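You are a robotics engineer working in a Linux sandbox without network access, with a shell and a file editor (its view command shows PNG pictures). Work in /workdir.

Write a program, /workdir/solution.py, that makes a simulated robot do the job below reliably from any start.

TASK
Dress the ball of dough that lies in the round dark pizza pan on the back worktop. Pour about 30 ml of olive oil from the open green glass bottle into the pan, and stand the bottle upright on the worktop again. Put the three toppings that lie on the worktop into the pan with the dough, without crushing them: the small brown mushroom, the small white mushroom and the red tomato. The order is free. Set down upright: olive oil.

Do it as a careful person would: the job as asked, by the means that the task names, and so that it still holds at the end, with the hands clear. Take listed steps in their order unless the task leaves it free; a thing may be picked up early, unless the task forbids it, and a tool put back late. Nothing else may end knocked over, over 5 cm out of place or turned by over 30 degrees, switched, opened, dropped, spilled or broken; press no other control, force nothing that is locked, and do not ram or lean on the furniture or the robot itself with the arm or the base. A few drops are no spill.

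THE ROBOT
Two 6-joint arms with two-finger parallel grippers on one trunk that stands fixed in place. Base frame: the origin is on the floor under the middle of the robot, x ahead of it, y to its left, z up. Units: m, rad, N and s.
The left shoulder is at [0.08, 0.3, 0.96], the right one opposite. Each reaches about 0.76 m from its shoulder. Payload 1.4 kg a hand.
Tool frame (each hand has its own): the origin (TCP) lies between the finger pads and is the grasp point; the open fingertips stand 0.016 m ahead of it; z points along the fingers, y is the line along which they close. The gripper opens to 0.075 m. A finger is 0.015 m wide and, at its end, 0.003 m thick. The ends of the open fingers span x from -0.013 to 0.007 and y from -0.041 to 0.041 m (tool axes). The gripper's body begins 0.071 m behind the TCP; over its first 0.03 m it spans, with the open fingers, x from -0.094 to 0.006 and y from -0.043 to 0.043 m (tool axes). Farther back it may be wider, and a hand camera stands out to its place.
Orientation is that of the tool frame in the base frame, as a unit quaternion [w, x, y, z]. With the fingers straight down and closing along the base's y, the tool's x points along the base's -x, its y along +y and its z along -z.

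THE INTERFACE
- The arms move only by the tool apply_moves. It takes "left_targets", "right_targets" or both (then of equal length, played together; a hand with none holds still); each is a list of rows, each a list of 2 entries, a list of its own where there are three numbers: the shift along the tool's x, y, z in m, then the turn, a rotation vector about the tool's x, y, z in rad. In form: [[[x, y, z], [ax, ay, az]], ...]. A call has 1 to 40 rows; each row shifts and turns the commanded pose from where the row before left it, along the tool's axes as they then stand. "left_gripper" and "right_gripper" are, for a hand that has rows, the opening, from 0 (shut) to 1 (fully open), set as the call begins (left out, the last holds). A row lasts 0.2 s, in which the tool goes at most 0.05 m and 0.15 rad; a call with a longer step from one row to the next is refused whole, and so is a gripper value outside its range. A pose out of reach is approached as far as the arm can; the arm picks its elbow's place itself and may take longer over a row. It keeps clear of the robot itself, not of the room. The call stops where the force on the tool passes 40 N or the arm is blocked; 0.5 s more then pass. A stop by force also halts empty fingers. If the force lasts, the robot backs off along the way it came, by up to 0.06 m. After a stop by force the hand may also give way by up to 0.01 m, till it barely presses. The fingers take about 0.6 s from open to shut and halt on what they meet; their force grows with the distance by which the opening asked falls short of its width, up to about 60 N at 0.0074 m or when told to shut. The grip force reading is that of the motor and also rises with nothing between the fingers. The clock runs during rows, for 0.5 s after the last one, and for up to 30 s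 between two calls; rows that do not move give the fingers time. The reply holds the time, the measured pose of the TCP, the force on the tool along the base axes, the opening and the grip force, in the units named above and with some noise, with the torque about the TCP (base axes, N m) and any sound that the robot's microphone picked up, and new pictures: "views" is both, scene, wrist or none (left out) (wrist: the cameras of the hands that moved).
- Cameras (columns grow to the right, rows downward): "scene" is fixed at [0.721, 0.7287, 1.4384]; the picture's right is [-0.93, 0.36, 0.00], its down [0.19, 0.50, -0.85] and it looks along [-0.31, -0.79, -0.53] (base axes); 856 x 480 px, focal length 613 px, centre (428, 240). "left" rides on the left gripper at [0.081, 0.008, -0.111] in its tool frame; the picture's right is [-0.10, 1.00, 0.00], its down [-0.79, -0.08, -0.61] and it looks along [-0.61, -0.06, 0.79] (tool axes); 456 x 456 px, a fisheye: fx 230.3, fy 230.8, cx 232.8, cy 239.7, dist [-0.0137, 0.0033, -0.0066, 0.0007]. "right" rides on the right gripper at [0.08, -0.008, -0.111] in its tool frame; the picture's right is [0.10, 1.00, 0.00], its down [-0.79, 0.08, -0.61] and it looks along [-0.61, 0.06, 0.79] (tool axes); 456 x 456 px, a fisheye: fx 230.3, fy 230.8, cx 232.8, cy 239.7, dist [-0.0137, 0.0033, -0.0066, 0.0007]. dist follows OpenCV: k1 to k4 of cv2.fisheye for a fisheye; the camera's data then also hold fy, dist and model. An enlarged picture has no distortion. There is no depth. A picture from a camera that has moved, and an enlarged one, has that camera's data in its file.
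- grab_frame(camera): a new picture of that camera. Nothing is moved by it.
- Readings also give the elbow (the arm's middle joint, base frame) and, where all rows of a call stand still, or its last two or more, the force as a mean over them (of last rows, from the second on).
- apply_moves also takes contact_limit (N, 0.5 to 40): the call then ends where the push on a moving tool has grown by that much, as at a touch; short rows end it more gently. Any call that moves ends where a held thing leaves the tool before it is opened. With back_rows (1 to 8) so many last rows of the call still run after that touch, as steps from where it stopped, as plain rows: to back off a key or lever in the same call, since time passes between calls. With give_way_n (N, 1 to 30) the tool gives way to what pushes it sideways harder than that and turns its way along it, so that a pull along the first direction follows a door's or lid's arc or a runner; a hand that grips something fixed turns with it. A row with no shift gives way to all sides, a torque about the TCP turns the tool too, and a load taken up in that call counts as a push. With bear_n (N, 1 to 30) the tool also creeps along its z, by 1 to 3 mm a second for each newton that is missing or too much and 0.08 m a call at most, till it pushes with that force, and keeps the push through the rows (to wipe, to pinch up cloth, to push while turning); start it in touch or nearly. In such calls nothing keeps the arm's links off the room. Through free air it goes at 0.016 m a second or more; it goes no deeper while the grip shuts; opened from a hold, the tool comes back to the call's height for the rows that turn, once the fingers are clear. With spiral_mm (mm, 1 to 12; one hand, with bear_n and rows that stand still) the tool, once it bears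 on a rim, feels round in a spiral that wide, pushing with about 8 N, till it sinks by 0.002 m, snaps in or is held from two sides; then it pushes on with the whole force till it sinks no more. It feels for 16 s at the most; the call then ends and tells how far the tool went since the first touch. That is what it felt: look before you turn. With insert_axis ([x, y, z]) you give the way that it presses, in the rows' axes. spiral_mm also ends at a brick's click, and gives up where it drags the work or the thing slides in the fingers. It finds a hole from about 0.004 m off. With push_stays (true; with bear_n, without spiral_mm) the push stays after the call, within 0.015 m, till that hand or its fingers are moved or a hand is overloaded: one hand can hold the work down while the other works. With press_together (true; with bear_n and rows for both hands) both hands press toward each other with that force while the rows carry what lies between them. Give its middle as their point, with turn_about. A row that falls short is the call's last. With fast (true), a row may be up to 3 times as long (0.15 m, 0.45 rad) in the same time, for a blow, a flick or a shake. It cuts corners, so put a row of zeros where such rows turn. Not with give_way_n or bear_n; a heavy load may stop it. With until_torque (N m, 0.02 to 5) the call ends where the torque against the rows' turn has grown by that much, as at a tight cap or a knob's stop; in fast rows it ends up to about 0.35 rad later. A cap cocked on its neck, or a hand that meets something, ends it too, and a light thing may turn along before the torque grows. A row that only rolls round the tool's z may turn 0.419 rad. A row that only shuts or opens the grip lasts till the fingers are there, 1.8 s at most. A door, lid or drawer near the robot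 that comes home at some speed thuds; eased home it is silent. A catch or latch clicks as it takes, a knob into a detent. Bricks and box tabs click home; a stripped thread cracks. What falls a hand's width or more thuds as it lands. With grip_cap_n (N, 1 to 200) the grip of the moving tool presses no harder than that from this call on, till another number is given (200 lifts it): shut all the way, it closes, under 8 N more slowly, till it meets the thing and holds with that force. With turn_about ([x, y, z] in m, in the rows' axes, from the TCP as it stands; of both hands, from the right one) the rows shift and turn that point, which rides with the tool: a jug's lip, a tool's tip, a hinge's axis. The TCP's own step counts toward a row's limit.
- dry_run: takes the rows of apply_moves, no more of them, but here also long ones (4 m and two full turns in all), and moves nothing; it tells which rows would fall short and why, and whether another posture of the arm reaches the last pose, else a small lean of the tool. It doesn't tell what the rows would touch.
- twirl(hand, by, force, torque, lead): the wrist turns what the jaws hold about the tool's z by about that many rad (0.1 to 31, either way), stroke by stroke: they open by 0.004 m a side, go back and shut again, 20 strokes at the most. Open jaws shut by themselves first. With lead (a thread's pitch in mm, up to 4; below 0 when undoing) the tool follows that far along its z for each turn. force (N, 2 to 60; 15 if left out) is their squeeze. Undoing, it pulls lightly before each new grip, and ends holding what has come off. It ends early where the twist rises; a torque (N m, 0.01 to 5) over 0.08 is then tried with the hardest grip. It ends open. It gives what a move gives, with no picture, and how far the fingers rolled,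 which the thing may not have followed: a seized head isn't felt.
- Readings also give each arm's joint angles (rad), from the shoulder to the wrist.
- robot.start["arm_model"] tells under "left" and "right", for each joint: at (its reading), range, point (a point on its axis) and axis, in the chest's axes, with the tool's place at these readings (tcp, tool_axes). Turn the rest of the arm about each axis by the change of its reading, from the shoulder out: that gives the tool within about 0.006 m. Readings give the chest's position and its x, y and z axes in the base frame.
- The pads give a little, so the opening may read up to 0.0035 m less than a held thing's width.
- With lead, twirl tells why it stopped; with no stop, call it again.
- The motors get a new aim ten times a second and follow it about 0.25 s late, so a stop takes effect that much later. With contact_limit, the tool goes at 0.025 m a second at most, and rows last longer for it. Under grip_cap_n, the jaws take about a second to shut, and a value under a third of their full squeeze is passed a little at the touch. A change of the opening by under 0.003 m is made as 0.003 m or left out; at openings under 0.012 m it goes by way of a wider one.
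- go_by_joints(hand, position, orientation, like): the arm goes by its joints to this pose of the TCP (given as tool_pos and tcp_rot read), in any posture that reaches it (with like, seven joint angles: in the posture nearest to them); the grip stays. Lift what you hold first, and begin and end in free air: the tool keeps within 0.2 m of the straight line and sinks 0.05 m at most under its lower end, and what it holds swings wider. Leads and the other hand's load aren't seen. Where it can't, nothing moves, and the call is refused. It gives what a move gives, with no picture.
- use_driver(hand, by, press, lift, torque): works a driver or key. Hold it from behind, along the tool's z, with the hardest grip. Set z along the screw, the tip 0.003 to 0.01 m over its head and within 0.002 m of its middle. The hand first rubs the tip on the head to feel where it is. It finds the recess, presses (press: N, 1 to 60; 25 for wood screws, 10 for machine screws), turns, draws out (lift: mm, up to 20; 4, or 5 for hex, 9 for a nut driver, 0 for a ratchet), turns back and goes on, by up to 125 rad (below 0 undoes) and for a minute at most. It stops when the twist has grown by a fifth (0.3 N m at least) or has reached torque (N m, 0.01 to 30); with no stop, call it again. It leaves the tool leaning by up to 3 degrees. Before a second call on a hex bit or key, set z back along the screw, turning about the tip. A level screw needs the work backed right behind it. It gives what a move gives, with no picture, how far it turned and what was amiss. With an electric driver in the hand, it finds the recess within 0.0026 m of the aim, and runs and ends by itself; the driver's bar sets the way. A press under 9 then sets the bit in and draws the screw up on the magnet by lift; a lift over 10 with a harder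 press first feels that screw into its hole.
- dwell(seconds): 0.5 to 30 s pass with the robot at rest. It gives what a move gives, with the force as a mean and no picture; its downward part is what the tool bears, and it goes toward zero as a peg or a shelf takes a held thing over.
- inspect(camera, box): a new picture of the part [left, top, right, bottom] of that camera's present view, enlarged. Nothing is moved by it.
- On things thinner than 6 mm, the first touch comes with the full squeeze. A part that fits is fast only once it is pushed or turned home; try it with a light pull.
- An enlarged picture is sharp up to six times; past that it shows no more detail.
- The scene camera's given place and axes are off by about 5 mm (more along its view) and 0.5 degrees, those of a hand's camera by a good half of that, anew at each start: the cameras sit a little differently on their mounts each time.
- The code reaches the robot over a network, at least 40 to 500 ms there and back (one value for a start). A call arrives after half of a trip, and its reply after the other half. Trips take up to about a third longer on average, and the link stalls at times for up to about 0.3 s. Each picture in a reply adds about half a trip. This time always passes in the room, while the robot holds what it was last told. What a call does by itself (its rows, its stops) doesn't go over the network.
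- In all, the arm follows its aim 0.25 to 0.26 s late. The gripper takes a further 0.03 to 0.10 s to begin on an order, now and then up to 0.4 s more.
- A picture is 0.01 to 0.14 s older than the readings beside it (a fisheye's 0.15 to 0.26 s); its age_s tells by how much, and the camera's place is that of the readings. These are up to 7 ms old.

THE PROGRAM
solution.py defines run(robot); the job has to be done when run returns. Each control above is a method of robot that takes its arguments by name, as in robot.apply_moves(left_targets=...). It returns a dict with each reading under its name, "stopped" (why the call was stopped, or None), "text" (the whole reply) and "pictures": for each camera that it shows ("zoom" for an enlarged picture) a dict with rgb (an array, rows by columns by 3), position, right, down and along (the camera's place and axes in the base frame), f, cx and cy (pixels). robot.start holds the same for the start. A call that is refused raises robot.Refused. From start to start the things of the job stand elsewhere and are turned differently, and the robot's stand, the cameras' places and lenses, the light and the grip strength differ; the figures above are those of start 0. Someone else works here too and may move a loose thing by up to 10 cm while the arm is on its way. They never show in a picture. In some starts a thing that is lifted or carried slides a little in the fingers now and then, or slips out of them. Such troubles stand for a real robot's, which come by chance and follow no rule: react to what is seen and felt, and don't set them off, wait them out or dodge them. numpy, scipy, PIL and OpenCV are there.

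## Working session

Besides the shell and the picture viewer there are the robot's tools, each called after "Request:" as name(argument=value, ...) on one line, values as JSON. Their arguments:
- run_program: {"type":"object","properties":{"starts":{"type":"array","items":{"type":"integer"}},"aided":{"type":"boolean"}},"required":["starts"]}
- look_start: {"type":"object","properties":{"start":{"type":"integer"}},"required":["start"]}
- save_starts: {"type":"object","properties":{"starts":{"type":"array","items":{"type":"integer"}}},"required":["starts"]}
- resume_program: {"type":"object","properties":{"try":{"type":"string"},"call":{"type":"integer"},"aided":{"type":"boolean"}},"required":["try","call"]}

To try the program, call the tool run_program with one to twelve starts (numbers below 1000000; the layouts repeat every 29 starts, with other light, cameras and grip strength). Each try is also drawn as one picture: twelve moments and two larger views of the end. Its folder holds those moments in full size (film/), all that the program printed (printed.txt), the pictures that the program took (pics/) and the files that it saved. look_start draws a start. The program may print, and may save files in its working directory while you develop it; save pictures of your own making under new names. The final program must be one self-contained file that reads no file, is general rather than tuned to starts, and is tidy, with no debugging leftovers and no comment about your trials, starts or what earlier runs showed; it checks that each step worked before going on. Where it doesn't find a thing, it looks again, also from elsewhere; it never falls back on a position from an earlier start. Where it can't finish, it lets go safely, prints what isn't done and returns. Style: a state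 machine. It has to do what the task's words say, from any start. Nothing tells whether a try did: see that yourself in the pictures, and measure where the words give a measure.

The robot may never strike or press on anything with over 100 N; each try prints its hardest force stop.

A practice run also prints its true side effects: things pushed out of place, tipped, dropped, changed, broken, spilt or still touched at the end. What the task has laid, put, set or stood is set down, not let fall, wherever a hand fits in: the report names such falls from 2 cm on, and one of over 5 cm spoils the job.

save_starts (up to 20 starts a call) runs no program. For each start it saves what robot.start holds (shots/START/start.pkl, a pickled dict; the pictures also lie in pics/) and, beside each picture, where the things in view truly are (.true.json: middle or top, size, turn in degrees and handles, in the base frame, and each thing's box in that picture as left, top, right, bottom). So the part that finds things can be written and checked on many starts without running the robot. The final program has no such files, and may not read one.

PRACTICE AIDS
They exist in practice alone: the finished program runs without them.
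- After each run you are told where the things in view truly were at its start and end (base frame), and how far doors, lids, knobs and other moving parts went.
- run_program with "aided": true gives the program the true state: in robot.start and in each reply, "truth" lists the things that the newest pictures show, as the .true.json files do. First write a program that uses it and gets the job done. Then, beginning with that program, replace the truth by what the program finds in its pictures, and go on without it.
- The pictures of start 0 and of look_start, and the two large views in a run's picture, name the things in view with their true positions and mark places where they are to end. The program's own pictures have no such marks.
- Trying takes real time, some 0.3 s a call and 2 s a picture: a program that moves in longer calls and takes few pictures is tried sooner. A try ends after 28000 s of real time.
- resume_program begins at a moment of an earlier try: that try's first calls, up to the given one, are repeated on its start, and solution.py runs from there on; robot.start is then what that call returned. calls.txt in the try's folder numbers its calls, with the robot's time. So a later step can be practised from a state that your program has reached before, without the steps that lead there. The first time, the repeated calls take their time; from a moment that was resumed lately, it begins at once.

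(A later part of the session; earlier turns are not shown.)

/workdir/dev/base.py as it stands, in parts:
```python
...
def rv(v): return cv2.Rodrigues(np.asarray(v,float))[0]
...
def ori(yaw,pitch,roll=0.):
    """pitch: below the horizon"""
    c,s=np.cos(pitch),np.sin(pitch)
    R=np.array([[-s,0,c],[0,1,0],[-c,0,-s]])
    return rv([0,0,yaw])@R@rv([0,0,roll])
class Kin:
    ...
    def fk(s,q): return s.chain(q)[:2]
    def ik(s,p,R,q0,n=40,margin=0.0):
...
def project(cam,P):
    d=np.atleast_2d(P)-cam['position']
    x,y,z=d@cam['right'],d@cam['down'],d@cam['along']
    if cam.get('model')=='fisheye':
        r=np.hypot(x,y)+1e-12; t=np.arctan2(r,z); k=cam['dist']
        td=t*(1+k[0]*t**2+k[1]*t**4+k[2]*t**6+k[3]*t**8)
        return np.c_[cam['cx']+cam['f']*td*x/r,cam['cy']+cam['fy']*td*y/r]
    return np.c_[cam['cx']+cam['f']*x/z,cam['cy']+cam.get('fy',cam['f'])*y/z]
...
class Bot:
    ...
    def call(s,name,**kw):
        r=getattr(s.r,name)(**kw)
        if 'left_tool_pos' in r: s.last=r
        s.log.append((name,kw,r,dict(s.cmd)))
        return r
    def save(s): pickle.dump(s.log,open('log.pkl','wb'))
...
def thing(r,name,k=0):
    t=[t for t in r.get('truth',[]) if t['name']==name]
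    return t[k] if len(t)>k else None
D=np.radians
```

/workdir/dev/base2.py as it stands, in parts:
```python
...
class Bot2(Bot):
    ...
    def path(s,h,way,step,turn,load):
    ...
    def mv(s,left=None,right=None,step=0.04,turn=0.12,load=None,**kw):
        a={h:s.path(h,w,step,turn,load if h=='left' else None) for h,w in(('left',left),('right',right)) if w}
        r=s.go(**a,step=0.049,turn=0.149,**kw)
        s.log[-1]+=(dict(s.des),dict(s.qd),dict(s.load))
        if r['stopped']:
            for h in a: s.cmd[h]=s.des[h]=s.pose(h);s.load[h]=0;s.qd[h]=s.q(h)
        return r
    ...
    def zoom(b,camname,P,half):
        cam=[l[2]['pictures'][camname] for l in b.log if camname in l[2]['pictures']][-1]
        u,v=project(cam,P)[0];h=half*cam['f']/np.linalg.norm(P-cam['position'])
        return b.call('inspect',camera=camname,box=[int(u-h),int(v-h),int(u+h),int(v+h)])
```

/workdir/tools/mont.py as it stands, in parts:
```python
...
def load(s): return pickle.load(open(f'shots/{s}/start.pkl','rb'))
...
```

View /workdir/view/a.png

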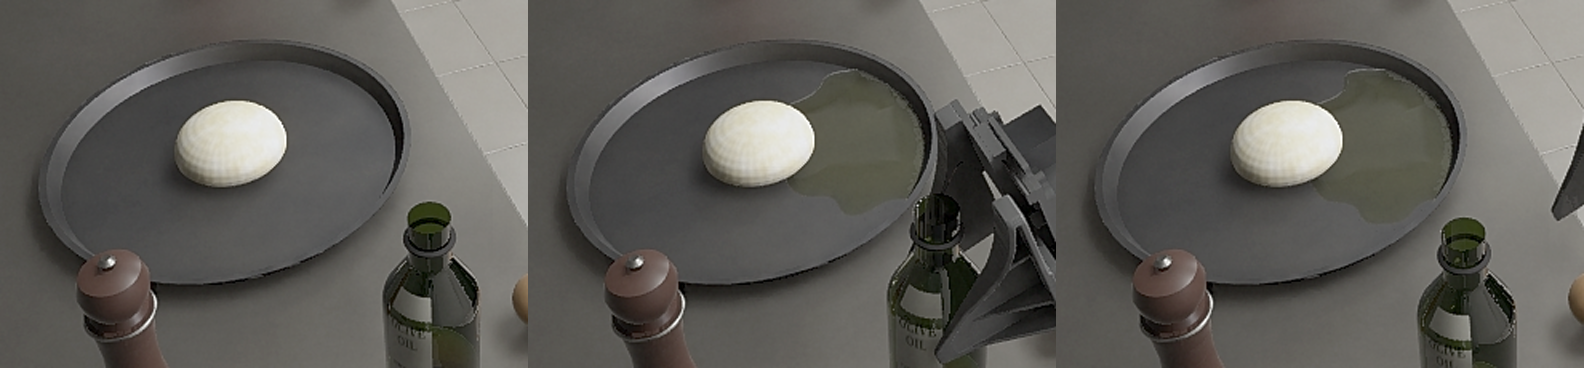

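View /workdir/runs/007_start0/film.png

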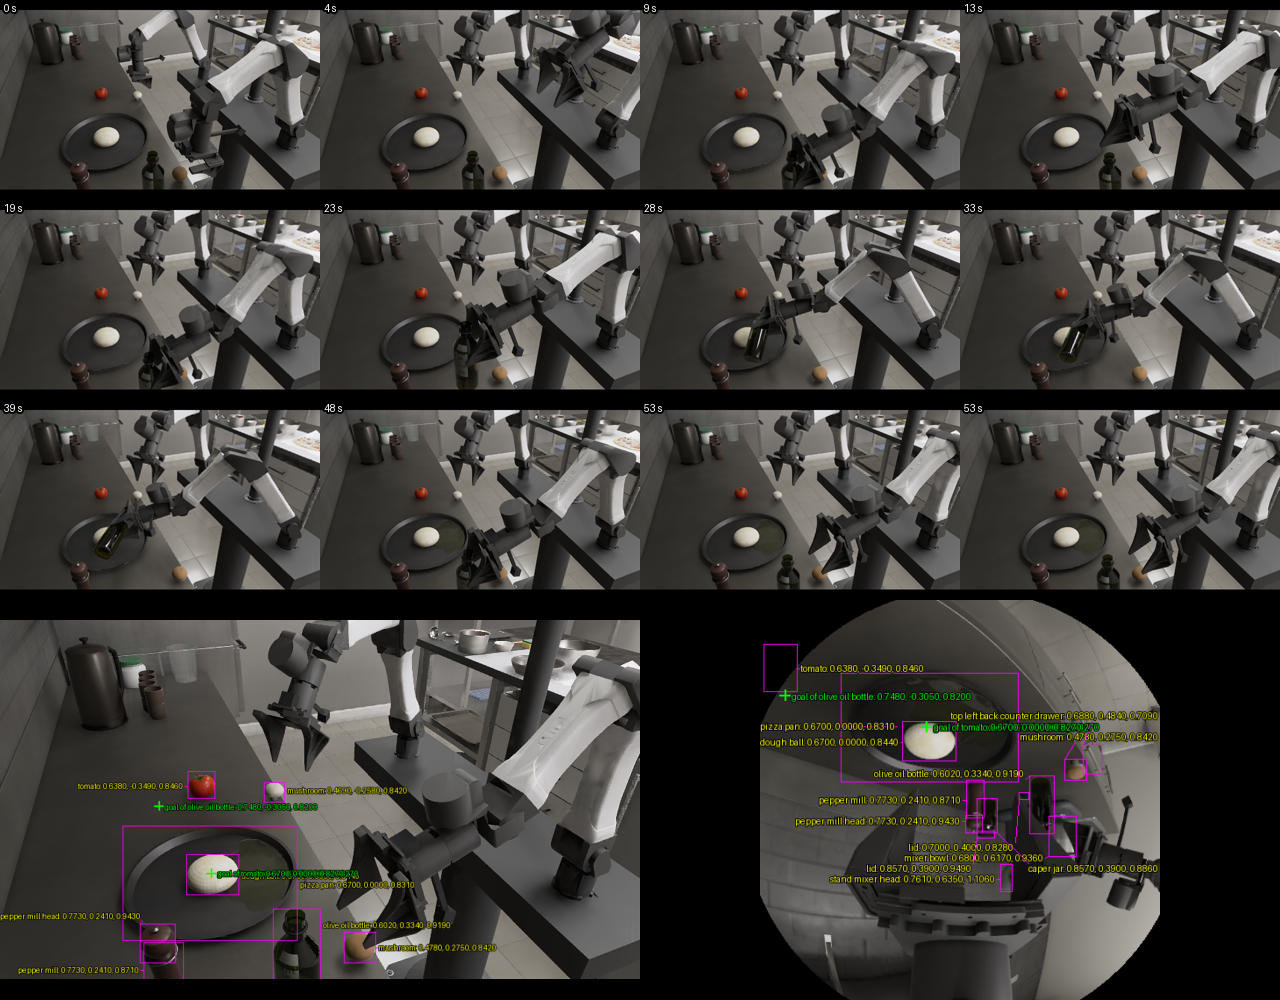

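```bash
cd /workdir && cat > dev/a3.py <<'E'
import sys;sys.path.insert(0,'dev')
from base import *
L=pickle.load(open(sys.argv[1]+'/log.pkl','rb'))
st=L[0][2];K=Kin(st['arm_model']['left'],np.array(st['chest position']))
for l in L[1:]:
    n,kw,r,cmd=l[:4]
    if n!='apply_moves':continue
    q=np.array(r['left_joint angles'])[[0,1,3,4,5,6]]
    qc,ok=K.ik(*cmd['left'],q)
    p,R=K.fk(q);t=thing(r,'olive oil bottle')
    print(r['time_s'],np.round(r['left_tool_pos'],3),'F',r['left_wrist_force'],'q-qc',np.round(np.degrees(q-qc),1),'fk',np.round((p-r['left_tool_pos'])*1e3,1),t['centre'],t['tilt'])
E
python3 dev/a3.py runs/007_start0 | sed -n '9,40p'
```

```text
17.7 [0.597 0.327 0.918] F [-6.0, -0.6, 1.4] q-qc [ 0.2 -0.7  1.2 -0.1  0.1  0.1] fk [ 0.  -0.2 -0.4] [0.595, 0.328, 0.919] 0
19.5 [0.598 0.327 0.92 ] F [-3.7, 0.1, 0.6] q-qc [ 0.  -0.7  0.8  0.3 -0.1  0.2] fk [-0.1 -0.  -0.2] [0.596, 0.327, 0.919] 0
21.1 [0.602 0.329 0.926] F [-0.5, -0.6, -9.9] q-qc [-0.1  2.6  1.7  5.9  0.   0. ] fk [0.4 0.5 0.2] [0.599, 0.328, 0.923] 1
22.7 [0.606 0.329 1.022] F [-5.1, -1.6, -8.5] q-qc [-0.1  2.3  1.7  4.9 -0.1  0.1] fk [ 0.3 -0.1  0.5] [0.603, 0.328, 1.02] 1
28.3 [0.632 0.1   0.928] F [2.9, -2.2, -1.7] q-qc [ 0.2  0.9  0.7  6.2 -0.4  2.1] fk [-0.2  0.1 -0.9] [0.631, 0.102, 0.929] 66
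29.1 [0.635 0.1   0.916] F [-3.6, 2.0, -0.6] q-qc [ 0.3  0.8  0.8  6.1 -0.5  2. ] fk [ 0.1  0.3 -0.3] [0.635, 0.104, 0.919] 72
30.1 [0.636 0.102 0.918] F [-1.0, -0.9, -2.2] q-qc [ 0.3  1.   1.   5.7 -0.6  2. ] fk [-0.1 -0.4 -0.5] [0.636, 0.104, 0.921] 74
31.4 [0.637 0.102 0.919] F [-2.8, 1.2, -4.3] q-qc [ 0.2  1.1  1.1  5.4 -0.7  2. ] fk [ 0.3 -0.4  0.2] [0.637, 0.105, 0.922] 75
32.4 [0.638 0.103 0.92 ] F [-2.8, 0.9, -2.7] q-qc [ 0.1  1.2  1.4  5.1 -0.8  2.1] fk [0.4 0.2 0.5] [0.637, 0.105, 0.924] 77
33.4 [0.639 0.103 0.922] F [-3.7, 0.7, -2.6] q-qc [ 0.2  1.3  1.6  4.9 -0.7  1.8] fk [0.5 0.2 0.8] [0.638, 0.105, 0.926] 79
34.4 [0.639 0.103 0.923] F [-3.2, 1.0, -4.7] q-qc [ 0.2  1.4  1.8  4.8 -0.8  2. ] fk [ 0.2 -0.3  0.2] [0.639, 0.105, 0.927] 81
35.6 [0.64  0.103 0.924] F [-8.6, 3.3, -2.8] q-qc [ 0.2  1.6  1.9  4.8 -0.7  1.9] fk [ 0.1  0.1 -0.6] [0.64, 0.105, 0.929] 83
36.6 [0.641 0.103 0.927] F [-2.1, 1.5, -5.6] q-qc [ 0.2  1.6  1.8  4.7 -0.7  2. ] fk [ 0.3 -0.1  0. ] [0.641, 0.105, 0.931] 84
37.8 [0.643 0.103 0.929] F [-8.3, 2.5, -3.4] q-qc [ 0.1  1.8  1.7  4.8 -0.7  2. ] fk [ 0.3  0.4 -0.3] [0.642, 0.105, 0.934] 86
38.8 [0.644 0.102 0.931] F [-3.8, 1.2, -4.4] q-qc [ 0.1  1.8  1.7  5.  -0.7  2. ] fk [0.3 0.3 0.4] [0.643, 0.104, 0.936] 88
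39.9 [0.645 0.102 0.933] F [-2.8, 0.5, -3.1] q-qc [ 0.1  2.   1.7  5.1 -0.7  1.9] fk [ 0.1  0.1 -0.6] [0.644, 0.104, 0.938] 90
40.9 [0.645 0.101 0.935] F [-7.3, 3.5, -3.1] q-qc [ 0.2  1.9  1.8  4.9 -0.7  1.7] fk [ 0.1 -0.5  0.3] [0.645, 0.103, 0.94] 92
42.1 [0.647 0.101 0.938] F [-6.7, 2.7, -4.8] q-qc [ 0.   2.   1.8  4.7 -0.9  1.6] fk [ 0.2 -0.2  0.5] [0.647, 0.103, 0.944] 93
43.1 [0.648 0.101 0.94 ] F [-1.7, -0.4, -5.7] q-qc [ 0.   2.1  1.8  4.8 -0.9  1.7] fk [ 0.1 -0.1 -0. ] [0.648, 0.102, 0.946] 95
48.1 [0.607 0.331 0.949] F [2.5, 0.7, -0.6] q-qc [-0.1  0.9  0.9  5.6  0.4 -0.3] fk [ 0.4  0.  -0.3] [0.604, 0.333, 0.936] 3
49.9 [0.604 0.331 0.931] F [-3.6, 0.0, 1.4] q-qc [-0.2 -1.  -0.3  0.1  0.1  0.1] fk [ 0.2 -0.  -0.2] [0.6, 0.332, 0.92] 2
51.5 [0.603 0.33  0.93 ] F [-0.6, 0.5, 1.6] q-qc [-0.1 -1.  -0.2  0.   0.2  0.1] fk [ 0.3 -0.7  0.3] [0.602, 0.334, 0.919] 0
52.6 [0.514 0.325 0.96 ] F [4.9, 0.6, -0.5] q-qc [-0.1  0.6 -0.5 -0.9  0.2  0.1] fk [-0.2 -0.3 -0.3] [0.602, 0.334, 0.919] 0
```

```bash
cd /workdir && cat > dev/e4.py <<'E'
def run(robot):
    b=Bot2(robot)
    try: go(b,robot)
    finally: b.save()
def go(b,robot):
    bt=np.array(thing(robot.start,'olive oil bottle')['centre']);pan=np.array(thing(robot.start,'pizza pan')['centre'])
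    pl,Rl=b.cmd['left'];pr,Rr=b.cmd['right']
    spot=np.r_[pan[:2]+OFF,0.825]
    Rv=ori(D(45),D(55))
    b.mv(left=[(pl+[0,0,0.1],Rl),([0.40,0.3,1.12],ori(0,D(60))),([0.36,0.3,1.12],ori(0,D(40)))],right=[(pr+[0,0,0.1],Rr),([0.40,-0.3,1.12],ori(0,D(60))),(np.r_[pan[:2]+[-0.095,0],0.825]-0.2*Rv[:,2]+[0,0,0.05],Rv)],views='both')
    th=D(22)
    def level(bt,R):
        b.mv(left=[(np.r_[bt[:2],0.92]-0.1*R[:,2],R)],left_gripper=1,views='wrist')
        b.zoom('left',np.r_[bt[:2],0.915],0.125);b.zoom('left',np.r_[bt[:2],0.87],0.07)
    for att in range(3):
        R=ori(np.arctan2(bt[1]-0.3,bt[0]-0.06),th)
        g=np.r_[bt[:2],0.92]
        level(bt,R)
        g=g+0.008*np.r_[R[:2,2],0]
        b.mv(left=[(g,R)],step=0.02)
        b.mv(left=[(g,R)]*5,left_gripper=0)
        b.com['left']=R.T@[-0.005,0,-0.025]
        b.mv(left=[(g+[0,0,0.01],R)]*5,load=4.5)
        r=b.mv(left=[(g+[0,0,0.1],R)],step=0.02,views='scene')
        if not r['stopped']: break
        b.mv(left=[b.des['left']]*4,left_gripper=1);bt=np.array(thing(b.last,'olive oil bottle')['centre'])
    mouth=R.T@(np.r_[bt[:2],1.018]-g)
    def pose(phi,z):
        Rp=ori(D(-15),th,D(phi)); return (np.r_[spot[:2]+[0.003,0.01],z]-Rp@mouth,Rp)
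    b.mv(left=[pose(30,1.09),pose(50,1.02),pose(70,0.97),pose(80,0.95),pose(PH0-2,0.945)],step=0.02,turn=0.08,views='both')
    for phi in np.arange(PH0,PH1+.01,0.5):
        b.mv(left=[pose(phi,0.945)]*8)
        r=b.zoom('right',spot+[0,0,0.04],0.14)
        t=thing(r,'olive oil bottle');ax=b.pose('left')[1]@R.T@[0,0,1]
        print(phi,b.last['time_s'],round(np.degrees(np.arccos(ax[2])),2),t['tilt'],t['foot_top_z'])
    for i in range(3):
        b.call('dwell',seconds=3);b.zoom('right',spot+[0,0,0.04],0.14)
    b.mv(left=[pose(70,0.97)]);b.zoom('right',spot+[0,0,0.04],0.14)
    b.mv(left=[pose(50,1.02),pose(30,1.09),(g+[0,0,0.1],R),(g+[0,0,0.01],R)],views='both');b.zoom('right',spot+[0,0,0.04],0.14)
    b.mv(left=[(g,R)]*5,load=0)
    b.mv(left=[(g,R)]*4,left_gripper=1)
    level(np.array(thing(b.last,'olive oil bottle')['centre']),R)
    for i in (0.5,10,30):
        b.call('dwell',seconds=i);b.zoom('right',spot+[0,0,0.04],0.14);b.zoom('scene',spot,0.14)
E
(cat dev/base.py dev/base2.py dev/e4.py; echo "OFF=[-0.095,0.0];PH0=90;PH1=96") > solution.py
```

```text
(no output)
```

Request:
run_program(starts=[0], aided=true)

```text
start 0: the program ran to its end; ended at 114 s after 59 calls; force stops 0; side effects: none; picture: runs/008_start0/film.png
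truly, at the start (base frame, m): olive oil bottle middle [0.586, 0.326, 0.919], turned 132.0 degrees; pizza pan middle [0.67, 0.0, 0.831], turned -90.0 degrees; back counter worktop top [0.748, -0.305, 0.82], turned -90.0 degrees; mushroom middle [0.478, 0.275, 0.842], turned -149.0 degrees; mushroom middle [0.469, -0.258, 0.842], turned 11.0 degrees; tomato middle [0.638, -0.349, 0.846], turned 178.0 degrees; lid middle [0.7, 0.4, 0.828], turned -90.0 degrees; pepper mill middle [0.773, 0.241, 0.871], turned -90.0 degrees; top left back counter drawer middle [0.688, 0.484, 0.709], slid to 0.0 (shut 0.0, open 0.455); pepper mill head middle [0.773, 0.241, 0.943], turned to 0.0 degrees (shut 0.0, open 360.0); dough ball middle [0.67, 0.0, 0.844]; mixer bowl middle [0.68, 0.617, 0.936], turned -90.0 degrees; middle back counter cupboard door middle [0.497, -0.403, 0.47], turned to 0.0 degrees (shut 0.0, open 94.0); stand mixer beater middle [0.68, 0.635, 0.951], turned to 0.0 degrees (shut 0.0, open 180.0)
truly, at the end (base frame, m): olive oil bottle middle [0.585, 0.328, 0.919], turned 133.0 degrees; pizza pan middle [0.67, 0.0, 0.831], turned -90.0 degrees; back counter worktop top [0.748, -0.305, 0.82], turned -90.0 degrees; mushroom middle [0.478, 0.275, 0.842], turned -149.0 degrees; mushroom middle [0.469, -0.258, 0.842], turned 11.0 degrees; tomato middle [0.638, -0.349, 0.846], turned 178.0 degrees; lid middle [0.7, 0.4, 0.828], turned -90.0 degrees; dough ball middle [0.67, 0.0, 0.844]; pepper mill head middle [0.773, 0.241, 0.943], turned to 0.0 degrees (shut 0.0, open 360.0); pepper mill middle [0.773, 0.241, 0.871], turned -90.0 degrees; mixer bowl middle [0.68, 0.617, 0.936], turned -90.0 degrees; top left back counter drawer middle [0.688, 0.484, 0.709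], slid to 0.0 (shut 0.0, open 0.455); lid middle [0.857, 0.39, 0.949], turned -140.0 degrees; caper jar middle [0.857, 0.39, 0.886], turned -140.0 degrees; stand mixer head middle [0.761, 0.635, 1.106], turned to -0.0 degrees (shut 0.0, open 50.0); stand mixer speed dial middle [0.835, 0.562, 1.108], turned to 0.0 degrees (shut 0.0, open 120.0)
truly, parts that move: top left back counter drawer slides from 0 (shut) to 455 (open) mm: 0 at the start, 0 to 0 on the way, 0 at the end; pepper mill head turns from 0 (shut) to 360 (open) degrees: 0 at the start, 0 to 0 on the way, 0 at the end; middle back counter cupboard door turns from 0 (shut) to 94 (open) degrees: 0 at the start, 0 to 0 on the way, 0 at the end; stand mixer beater turns from 0 (shut) to 180 (open) degrees: 0 at the start, 0 to 0 on the way, 0 at the end; stand mixer head turns from 0 (shut) to 50 (open) degrees: -0 at the start, -0 to -0 on the way, -0 at the end; stand mixer speed dial turns from 0 (shut) to 120 (open) degrees: 0 at the start, 0 to 0 on the way, 0 at the end
90.0 21.4 81.79 83 [0.888, 0.991]
90.5 23.7 82.16 83 [0.89, 0.992]
91.0 26.0 82.57 84 [0.892, 0.992]
91.5 28.3 83.0 84 [0.893, 0.992]
92.0 30.6 83.61 85 [0.894, 0.992]
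92.5 32.9 83.93 85 [0.895, 0.991]
93.0 35.2 84.56 86 [0.897, 0.991]
93.5 37.5 84.89 86 [0.898, 0.99]
94.0 39.8 85.41 87 [0.899, 0.99]
94.5 42.1 85.86 87 [0.9, 0.989]
95.0 44.4 86.2 88 [0.902, 0.989]
95.5 46.7 86.71 88 [0.903, 0.989]
96.0 49.0 87.15 89 [0.905, 0.988]
```

```bash
cd /workdir && cat > dev/a2.py <<'E'
import sys;sys.path.insert(0,'dev')
from base import *
L=pickle.load(open(sys.argv[1]+'/log.pkl','rb'))
g=lambda im:(255*(im/255.)**0.7).astype(np.uint8)[...,::-1]
t=0;A=[];B=[]
for l in L:
    t=l[2].get('time_s',t)
    if l[0]=='inspect':
        z=l[2]['pictures']['zoom']['rgb']
        if l[1]['camera']=='right':
            im=cv2.resize(g(z)[::-1,::-1],(260,260),interpolation=cv2.INTER_AREA);cv2.putText(im,str(t),(3,255),0,.5,(0,255,255));A.append(im)
        if l[1]['camera']=='left':B.append((255*(z/255.)**0.55).astype(np.uint8)[::-1,::-1,::-1])
A=A[-18:]
cv2.imwrite('view/a.png',np.vstack([np.hstack(A[i:i+6]) for i in range(0,len(A)-5,6)]))
cv2.imwrite('view/b.png',np.hstack([B[-4][:,80:-80],B[-3],B[-2][:,80:-80],B[-1]]))
E
python3 dev/a2.py $(ls -d runs/* | tail -1)
```

```text
(no output)
```

View /workdir/view/a.png

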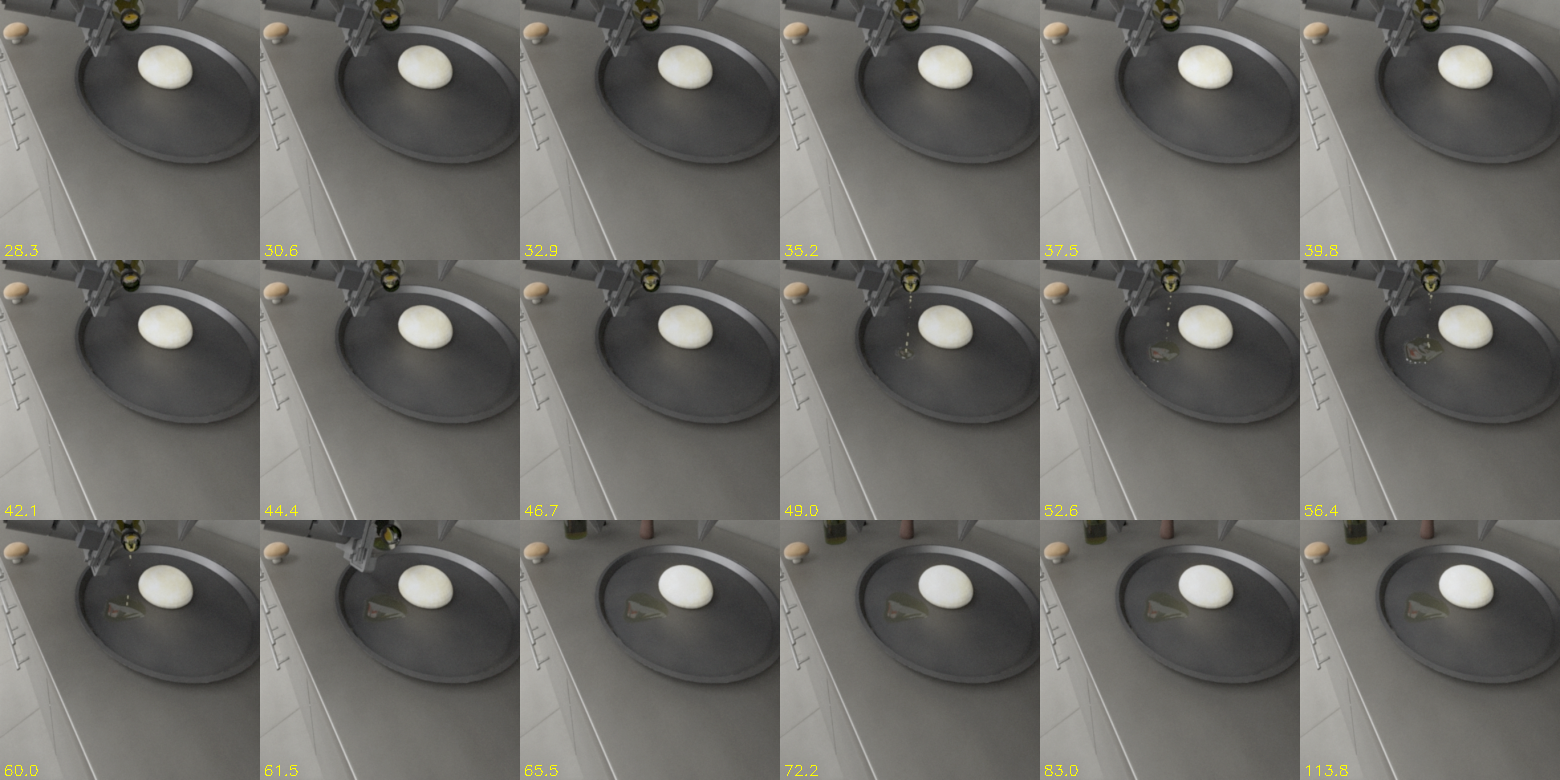

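View /workdir/view/b.png

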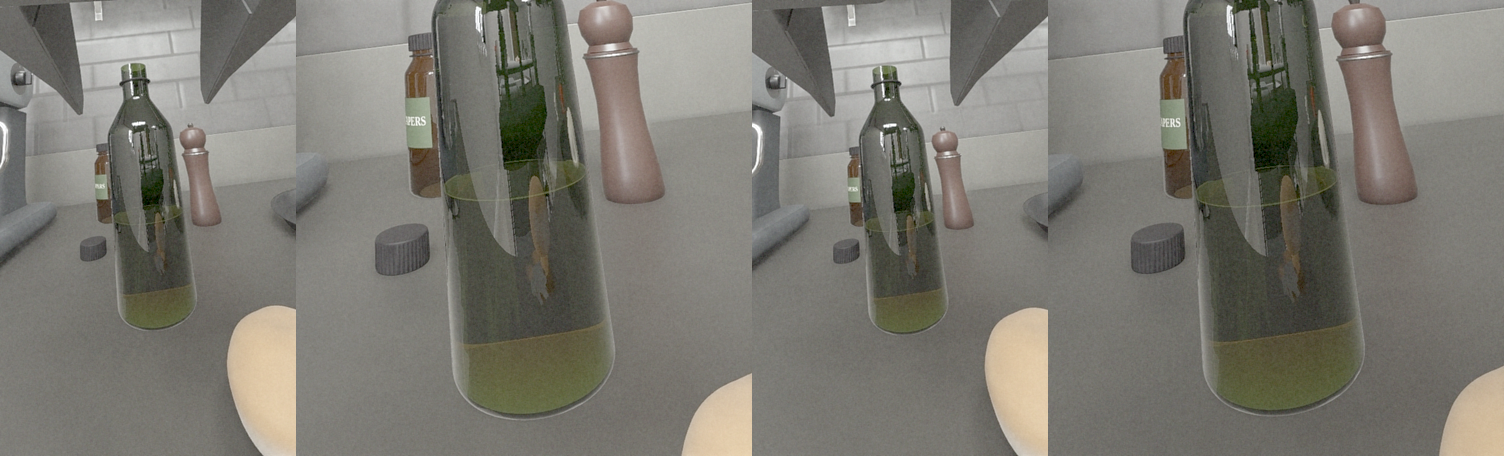

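```bash
cd /workdir && python3 - <<'E'
s=open('dev/e4.py').read()
s=s.replace("""        r=b.zoom('right',spot+[0,0,0.04],0.14)
        t=thing(r""","""        r=b.zoom('right',spot+[0,0,0.04],0.14) if (phi*2)%PICS==0 else b.last
        t=thing(r""").replace("for i in range(3):\n        b.call('dwell',seconds=3)","for i in range(1):\n        b.call('dwell',seconds=3)").replace("for i in (0.5,10,30)","for i in (5,)")
open('dev/e4.py','w').write(s)
E
(cat dev/base.py dev/base2.py dev/e4.py; echo "OFF=[-0.04,0.245];PH0=95;PH1=99;PICS=4") > solution.py
```

```text
(no output)
```

Request:
run_program(starts=[0], aided=true)

```text
start 0: the program crashed; ended at 59 s after 34 calls; force stops 0; side effects: spilled 52 ml or g; something was spilt; picture: runs/009_start0/film.png
truly, at the start (base frame, m): olive oil bottle middle [0.586, 0.326, 0.919], turned 132.0 degrees; pizza pan middle [0.67, 0.0, 0.831], turned -90.0 degrees; back counter worktop top [0.748, -0.305, 0.82], turned -90.0 degrees; mushroom middle [0.478, 0.275, 0.842], turned -149.0 degrees; mushroom middle [0.469, -0.258, 0.842], turned 11.0 degrees; tomato middle [0.638, -0.349, 0.846], turned 178.0 degrees; lid middle [0.7, 0.4, 0.828], turned -90.0 degrees; pepper mill middle [0.773, 0.241, 0.871], turned -90.0 degrees; top left back counter drawer middle [0.688, 0.484, 0.709], slid to 0.0 (shut 0.0, open 0.455); pepper mill head middle [0.773, 0.241, 0.943], turned to 0.0 degrees (shut 0.0, open 360.0); dough ball middle [0.67, 0.0, 0.844]; mixer bowl middle [0.68, 0.617, 0.936], turned -90.0 degrees; middle back counter cupboard door middle [0.497, -0.403, 0.47], turned to 0.0 degrees (shut 0.0, open 94.0); stand mixer beater middle [0.68, 0.635, 0.951], turned to 0.0 degrees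 (shut 0.0, open 180.0)
truly, at the end (base frame, m): olive oil bottle middle [0.588, 0.323, 0.919], turned 136.0 degrees; pizza pan middle [0.67, 0.0, 0.831], turned -90.0 degrees; back counter worktop top [0.748, -0.305, 0.82], turned -90.0 degrees; mushroom middle [0.478, 0.275, 0.842], turned -149.0 degrees; mushroom middle [0.469, -0.258, 0.842], turned 11.0 degrees; tomato middle [0.638, -0.349, 0.846], turned 178.0 degrees; lid middle [0.7, 0.4, 0.828], turned -90.0 degrees; dough ball middle [0.67, 0.0, 0.844]; pepper mill head middle [0.773, 0.241, 0.943], turned to 0.0 degrees (shut 0.0, open 360.0); pepper mill middle [0.773, 0.241, 0.871], turned -90.0 degrees; top left back counter drawer middle [0.688, 0.484, 0.709], slid to 0.0 (shut 0.0, open 0.455); mixer bowl middle [0.68, 0.617, 0.936], turned -90.0 degrees; lid middle [0.857, 0.39, 0.949], turned -140.0 degrees; caper jar middle [0.857, 0.39, 0.886], turned -140.0 degrees; stand mixer head middle [0.761, 0.635, 1.106], turned to -0.0 degrees (shut 0.0, open 50.0); stand mixer speed dial middle [0.835, 0.562, 1.108], turned to 0.0 degrees (shut 0.0, open 120.0)
truly, parts that move: top left back counter drawer slides from 0 (shut) to 455 (open) mm: 0 at the start, 0 to 0 on the way, 0 at the end; pepper mill head turns from 0 (shut) to 360 (open) degrees: 0 at the start, 0 to 0 on the way, 0 at the end; middle back counter cupboard door turns from 0 (shut) to 94 (open) degrees: 0 at the start, 0 to 0 on the way, 0 at the end; stand mixer beater turns from 0 (shut) to 180 (open) degrees: 0 at the start, 0 to 0 on the way, 0 at the end; stand mixer head turns from 0 (shut) to 50 (open) degrees: -0 at the start, -0 to -0 on the way, -0 at the end; stand mixer speed dial turns from 0 (shut) to 120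 (open) degrees: 0 at the start, 0 to 0 on the way, 0 at the end
95.0 20.6 86.92 88 [0.91, 0.994]
95.5 22.8 87.36 89 [0.912, 0.994]
96.0 25.0 87.36 89 [0.912, 0.994]
96.5 27.3 88.0 89 [0.914, 0.994]
97.0 29.5 88.62 90 [0.915, 0.994]
97.5 31.6 89.31 91 [0.915, 0.996]
98.0 33.8 89.31 91 [0.916, 0.997]
98.5 36.1 90.06 92 [0.915, 0.999]
99.0 38.3 90.44 92 [0.915, 1.0]
Traceback (most recent call last):
  File "solution.py", line 132, in run
    try: go(b,robot)
         ~~^^^^^^^^^
  File "solution.py", line 173, in go
    b.call('dwell',seconds=i);b.zoom('right',spot+[0,0,0.04],0.14);b.zoom('scene',spot,0.14)
                                                                   ~~~~~~^^^^^^^^^^^^^^^^^^^
  File "solution.py", line 129, in zoom
    return b.call('inspect',camera=camname,box=[int(u-h),int(v-h),int(u+h),int(v+h)])
           ~~~~~~^^^^^^^^^^^^^^^^^^^^^^^^^^^^^^^^^^^^^^^^^^^^^^^^^^^^^^^^^^^^^^^^^^^^
  File "solution.py", line 64, in call
    r=getattr(s.r,name)(**kw)
Refused: 567 is not a number from 0 to 480
```

```bash
cd /workdir; (cat dev/base.py dev/base2.py dev/e4.py; echo "OFF=[-0.095,0.0];PH0=95;PH1=99;PICS=1") > solution.py
```

```text
(no output)
```

Request:
run_program(starts=[0], aided=true)

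```text
start 0: the program ran to its end; ended at 61 s after 41 calls; force stops 0; side effects: none; picture: runs/010_start0/film.png
truly, at the start (base frame, m): olive oil bottle middle [0.586, 0.326, 0.919], turned 132.0 degrees; pizza pan middle [0.67, 0.0, 0.831], turned -90.0 degrees; back counter worktop top [0.748, -0.305, 0.82], turned -90.0 degrees; mushroom middle [0.478, 0.275, 0.842], turned -149.0 degrees; mushroom middle [0.469, -0.258, 0.842], turned 11.0 degrees; tomato middle [0.638, -0.349, 0.846], turned 178.0 degrees; lid middle [0.7, 0.4, 0.828], turned -90.0 degrees; pepper mill middle [0.773, 0.241, 0.871], turned -90.0 degrees; top left back counter drawer middle [0.688, 0.484, 0.709], slid to 0.0 (shut 0.0, open 0.455); pepper mill head middle [0.773, 0.241, 0.943], turned to 0.0 degrees (shut 0.0, open 360.0); dough ball middle [0.67, 0.0, 0.844]; mixer bowl middle [0.68, 0.617, 0.936], turned -90.0 degrees; middle back counter cupboard door middle [0.497, -0.403, 0.47], turned to 0.0 degrees (shut 0.0, open 94.0); stand mixer beater middle [0.68, 0.635, 0.951], turned to 0.0 degrees (shut 0.0, open 180.0)
truly, at the end (base frame, m): olive oil bottle middle [0.601, 0.332, 0.919], turned 137.0 degrees; pizza pan middle [0.67, 0.0, 0.831], turned -90.0 degrees; back counter worktop top [0.748, -0.305, 0.82], turned -90.0 degrees; mushroom middle [0.478, 0.275, 0.842], turned -149.0 degrees; mushroom middle [0.469, -0.258, 0.842], turned 11.0 degrees; tomato middle [0.638, -0.349, 0.846], turned 178.0 degrees; lid middle [0.7, 0.4, 0.828], turned -90.0 degrees; dough ball middle [0.67, 0.0, 0.844]; pepper mill head middle [0.773, 0.241, 0.943], turned to 0.0 degrees (shut 0.0, open 360.0); pepper mill middle [0.773, 0.241,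 0.871], turned -90.0 degrees; mixer bowl middle [0.68, 0.617, 0.936], turned -90.0 degrees; top left back counter drawer middle [0.688, 0.484, 0.709], slid to 0.0 (shut 0.0, open 0.455); lid middle [0.857, 0.39, 0.949], turned -140.0 degrees; caper jar middle [0.857, 0.39, 0.886], turned -140.0 degrees; stand mixer head middle [0.761, 0.635, 1.106], turned to -0.0 degrees (shut 0.0, open 50.0); stand mixer speed dial middle [0.835, 0.562, 1.108], turned to 0.0 degrees (shut 0.0, open 120.0)
truly, parts that move: top left back counter drawer slides from 0 (shut) to 455 (open) mm: 0 at the start, 0 to 0 on the way, 0 at the end; pepper mill head turns from 0 (shut) to 360 (open) degrees: 0 at the start, 0 to 0 on the way, 0 at the end; middle back counter cupboard door turns from 0 (shut) to 94 (open) degrees: 0 at the start, 0 to 0 on the way, 0 at the end; stand mixer beater turns from 0 (shut) to 180 (open) degrees: 0 at the start, 0 to 0 on the way, 0 at the end; stand mixer head turns from 0 (shut) to 50 (open) degrees: -0 at the start, -0 to -0 on the way, -0 at the end; stand mixer speed dial turns from 0 (shut) to 120 (open) degrees: 0 at the start, 0 to 0 on the way, 0 at the end
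95.0 21.6 86.47 88 [0.905, 0.992]
95.5 23.9 86.7 88 [0.906, 0.993]
96.0 26.2 87.24 89 [0.908, 0.993]
96.5 28.5 87.5 89 [0.909, 0.993]
97.0 30.8 88.35 90 [0.911, 0.992]
97.5 33.1 88.61 90 [0.912, 0.994]
98.0 35.4 88.88 91 [0.911, 0.995]
98.5 37.7 89.34 91 [0.911, 0.996]
99.0 40.0 89.94 92 [0.911, 0.998]
```

```bash
cd /workdir && cat > dev/pnp0.py <<'E'
import sys,json;sys.path.insert(0,'dev')
from base import *
u,v=np.meshgrid(np.linspace(0,2*np.pi,48),np.linspace(-1.57,1.57,25));u=u.ravel();v=v.ravel()
S=np.c_[np.cos(u)*np.cos(v),np.sin(u)*np.cos(v),np.sin(v)]
a=np.linspace(0,2*np.pi,100);C=np.c_[np.cos(a),np.sin(a),0*a]
def shape(t):
    c=np.array(t.get('centre',[0,0,0]))
    if t['name']=='tomato': return c+S*[.033,.033,.0255]
    if t['name']=='mushroom': return np.vstack([c+[0,0,.006]+S*[.025,.025,.016],c+C*.008-[0,0,.022]])
    if t['name']=='pizza pan': return np.vstack([c+C*[.163,.167,0]+[0,0,.011],c+C*.15-[0,0,.011]])
    if t['name']=='dough ball': return c+S*[.05,.05,.024]
    if t['name']=='lid' and c[2]<.9: return np.vstack([c+C*.016+[0,0,z] for z in(-.008,.008)])
def moved(cam,x,tcp):
    R=rv(x[:3]);c=dict(cam)
    for k in('right','down','along'):c[k]=R@cam[k]
    c['position']=tcp+R@(cam['position']-tcp)+x[3:];return c
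for s in range(0,40,2):
    d=pickle.load(open(f'shots/{s}/start.pkl','rb'));o=f'{s:2d}'
    for h in('left','right'):
        cam=d['pictures'][h];tcp=np.array(d[h+'_tool_pos'])
        T=[(shape(t),np.array(t['box'])) for t in json.load(open(f'shots/{s}/pics/000_{h}.true.json'))['things'] if 'box' in t and shape(t) is not None]
        def f(x):
            c=moved(cam,x,tcp);r=[]
            for P,b in T:
                uv=project(c,P);r+=list(np.r_[uv.min(0),uv.max(0)]-b)
            return np.r_[r,x[3:]*30]
        r=least_squares(f,np.zeros(6),loss='soft_l1')
        o+=f" | {h[0]} n{len(T)} deg {np.round(np.degrees(r.x[:3]),1)} mm {np.round(r.x[3:]*1e3).astype(int)} rms {np.sqrt(np.mean(r.fun**2)):.1f}"
    print(o)
E
python3 dev/pnp0.py
```

```text
 0 | l n5 deg [-0.4 -1.9 -1.8] mm [8 0 3] rms 8.5 | r n5 deg [-0.6  3.5 -0.4] mm [-13  -3  16] rms 6.5
 2 | l n5 deg [-0.4 -3.1 -2.9] mm [ 6  2 -5] rms 9.2 | r n5 deg [ 0.4  4.1 -2.4] mm [-1  0  9] rms 10.7
 4 | l n6 deg [-1.4 -0.  -4.7] mm [16  7  2] rms 3.9 | r n4 deg [ 1.6  2.  -5.1] mm [-3  3  3] rms 5.4
 6 | l n5 deg [-2.1  3.2 -3.2] mm [ 3 -6 -9] rms 4.7 | r n5 deg [ 0.6 -1.2  4.4] mm [ 8 -2  1] rms 2.3
 8 | l n5 deg [-1.3  2.2  0.2] mm [ 5 -1  0] rms 6.1 | r n5 deg [1.4 4.8 1.6] mm [ 3  0 -1] rms 4.6
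10 | l n4 deg [-2.1  8.9  1.2] mm [ 1  0 -5] rms 5.4 | r n5 deg [-1.6 -1.2  1.4] mm [-2  0  2] rms 7.4
12 | l n4 deg [-3.6  3.  -1.6] mm [ 69 -36 -27] rms 1.8 | r n5 deg [1.1 1.5 1.8] mm [ 9 -2 -4] rms 6.4
14 | l n4 deg [2.5 7.2 4.8] mm [  3 -16  20] rms 7.7 | r n5 deg [ 1.7 -4.2  2. ] mm [ 3  5 -8] rms 4.0
16 | l n5 deg [-2.  -0.1  1.4] mm [12  1 -4] rms 3.5 | r n4 deg [-1.  10.1 -1.8] mm [ 3  0 11] rms 4.8
18 | l n4 deg [ 3.8 -2.6  1. ] mm [-9 -4 13] rms 7.6 | r n6 deg [-1.6  1.7  0.5] mm [-3 -1  6] rms 4.6
20 | l n4 deg [-5.7  3.   0.5] mm [ 29 -30 -14] rms 3.5 | r n4 deg [0.4 3.5 0.4] mm [1 2 6] rms 7.9
22 | l n4 deg [-3.4  4.9 -3.4] mm [ 22 -30 -29] rms 3.0 | r n5 deg [ 0.  -3.4 -0.6] mm [-1 -2  5] rms 6.0
24 | l n5 deg [-2.5  1.  -2.7] mm [5 1 2] rms 4.5 | r n5 deg [-1.1  3.5 -0.3] mm [5 5 6] rms 8.6
26 | l n4 deg [-0.7  0.7 -2.5] mm [10  1  0] rms 12.3 | r n6 deg [ 0.8  4.2 -0. ] mm [ 3 -3 11] rms 7.0
28 | l n4 deg [-4.1  4.1 -3.3] mm [ 20 -30 -26] rms 3.5 | r n4 deg [-1.1 -1.4 -2.8] mm [-5  2 21] rms 6.5
30 | l n5 deg [ 2.8 13.6  2.3] mm [-25  49 108] rms 6.3 | r n4 deg [ 0.1  2.2 -0.8] mm [10  1 -2] rms 4.6
32 | l n4 deg [-2.6  1.4 -1.3] mm [ 55 -48 -38] rms 2.5 | r n5 deg [-1.8 -2.3 -5.6] mm [-9  3 12] rms 5.1
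34 | l n4 deg [1.2 6.2 1.4] mm [  3 -18   4] rms 5.8 | r n5 deg [ 1.2  6.1 -1.3] mm [ 7  1 -3] rms 2.9
36 | l n3 deg [-4.6  5.7  1.5] mm [ 26 -16 -13] rms 2.3 | r n5 deg [ 3.  -2.1  0. ] mm [3 0 6] rms 5.9
38 | l n4 deg [ 1.5  5.  -0.7] mm [10 -2 -1] rms 5.1 | r n5 deg [-1.2  1.7 -4.1] mm [ 6 13  8] rms 2.7
```

```bash
cd /workdir && cat > dev/e5.py <<'E'
def run(robot):
    b=Bot2(robot)
    try: go(b,robot)
    finally: b.save()
def go(b,robot):
    pl,Rl=b.cmd['left'];pr,Rr=b.cmd['right']
    r=b.mv(left=[(pl+[0,0,0.1],Rl),(pl+[0,0,0.2],ori(0,D(70))),([0.30,0.28,1.15],ori(D(-10),D(62)))],right=[(pr+[0,0,0.1],Rr),(pr+[0,0,0.2],ori(0,D(70))),([0.30,-0.28,1.15],ori(D(10),D(62)))],views='both')
    bt=np.array(thing(r,'olive oil bottle')['centre']);pan=np.array(thing(r,'pizza pan')['centre']);tom=np.array(thing(r,'tomato')['centre'])
    wm=[np.array(t['centre']) for t in r['truth'] if t['name']=='mushroom' and t['centre'][1]<0][0]
    yaw=lambda p,y:np.arctan2(p[1]-y,p[0]-0.06)
    R=ori(yaw(bt,0.3),D(22));g=np.r_[bt[:2],0.92];Rw=ori(yaw(wm,-0.3),D(65));Rt=ori(yaw(tom,-0.3),D(42))
    b.mv(left=[(g-0.15*R[:,2]+[0,0,0.12],ori(yaw(bt,0.3),D(35))),(g-0.15*R[:,2]+[0,0,0.02],R)],right=[(wm-0.15*Rw[:,2],Rw)],views='wrist')
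    b.mv(left=[(g-0.08*R[:,2],R)],right=[(wm-0.06*Rw[:,2],Rw)],views='wrist')
    Rv=ori(D(45),D(55));sp=np.r_[pan[:2]+[-0.095,0],0.825]
    b.mv(left=[(g-0.15*R[:,2]+[0,0,0.02],R),(g-0.15*R[:,2]+[0,0,0.15],ori(yaw(bt,0.3),D(35)))],right=[(wm-0.15*Rw[:,2],Rw),(tom-0.15*Rt[:,2]+[0,0,.03],Rt)],views='wrist')
    Rp=ori(yaw(pan,0.3),D(50))
    b.mv(left=[([0.33,0.25,1.13],Rp),(pan+[-0.12,0.1,0.25],Rp)],right=[(sp-0.2*Rv[:,2]+[0,0,0.05]+[0,-0.05,0],Rv)],views='wrist')
E
cat dev/base.py dev/base2.py dev/e5.py > solution.py
```

```text
(no output)
```

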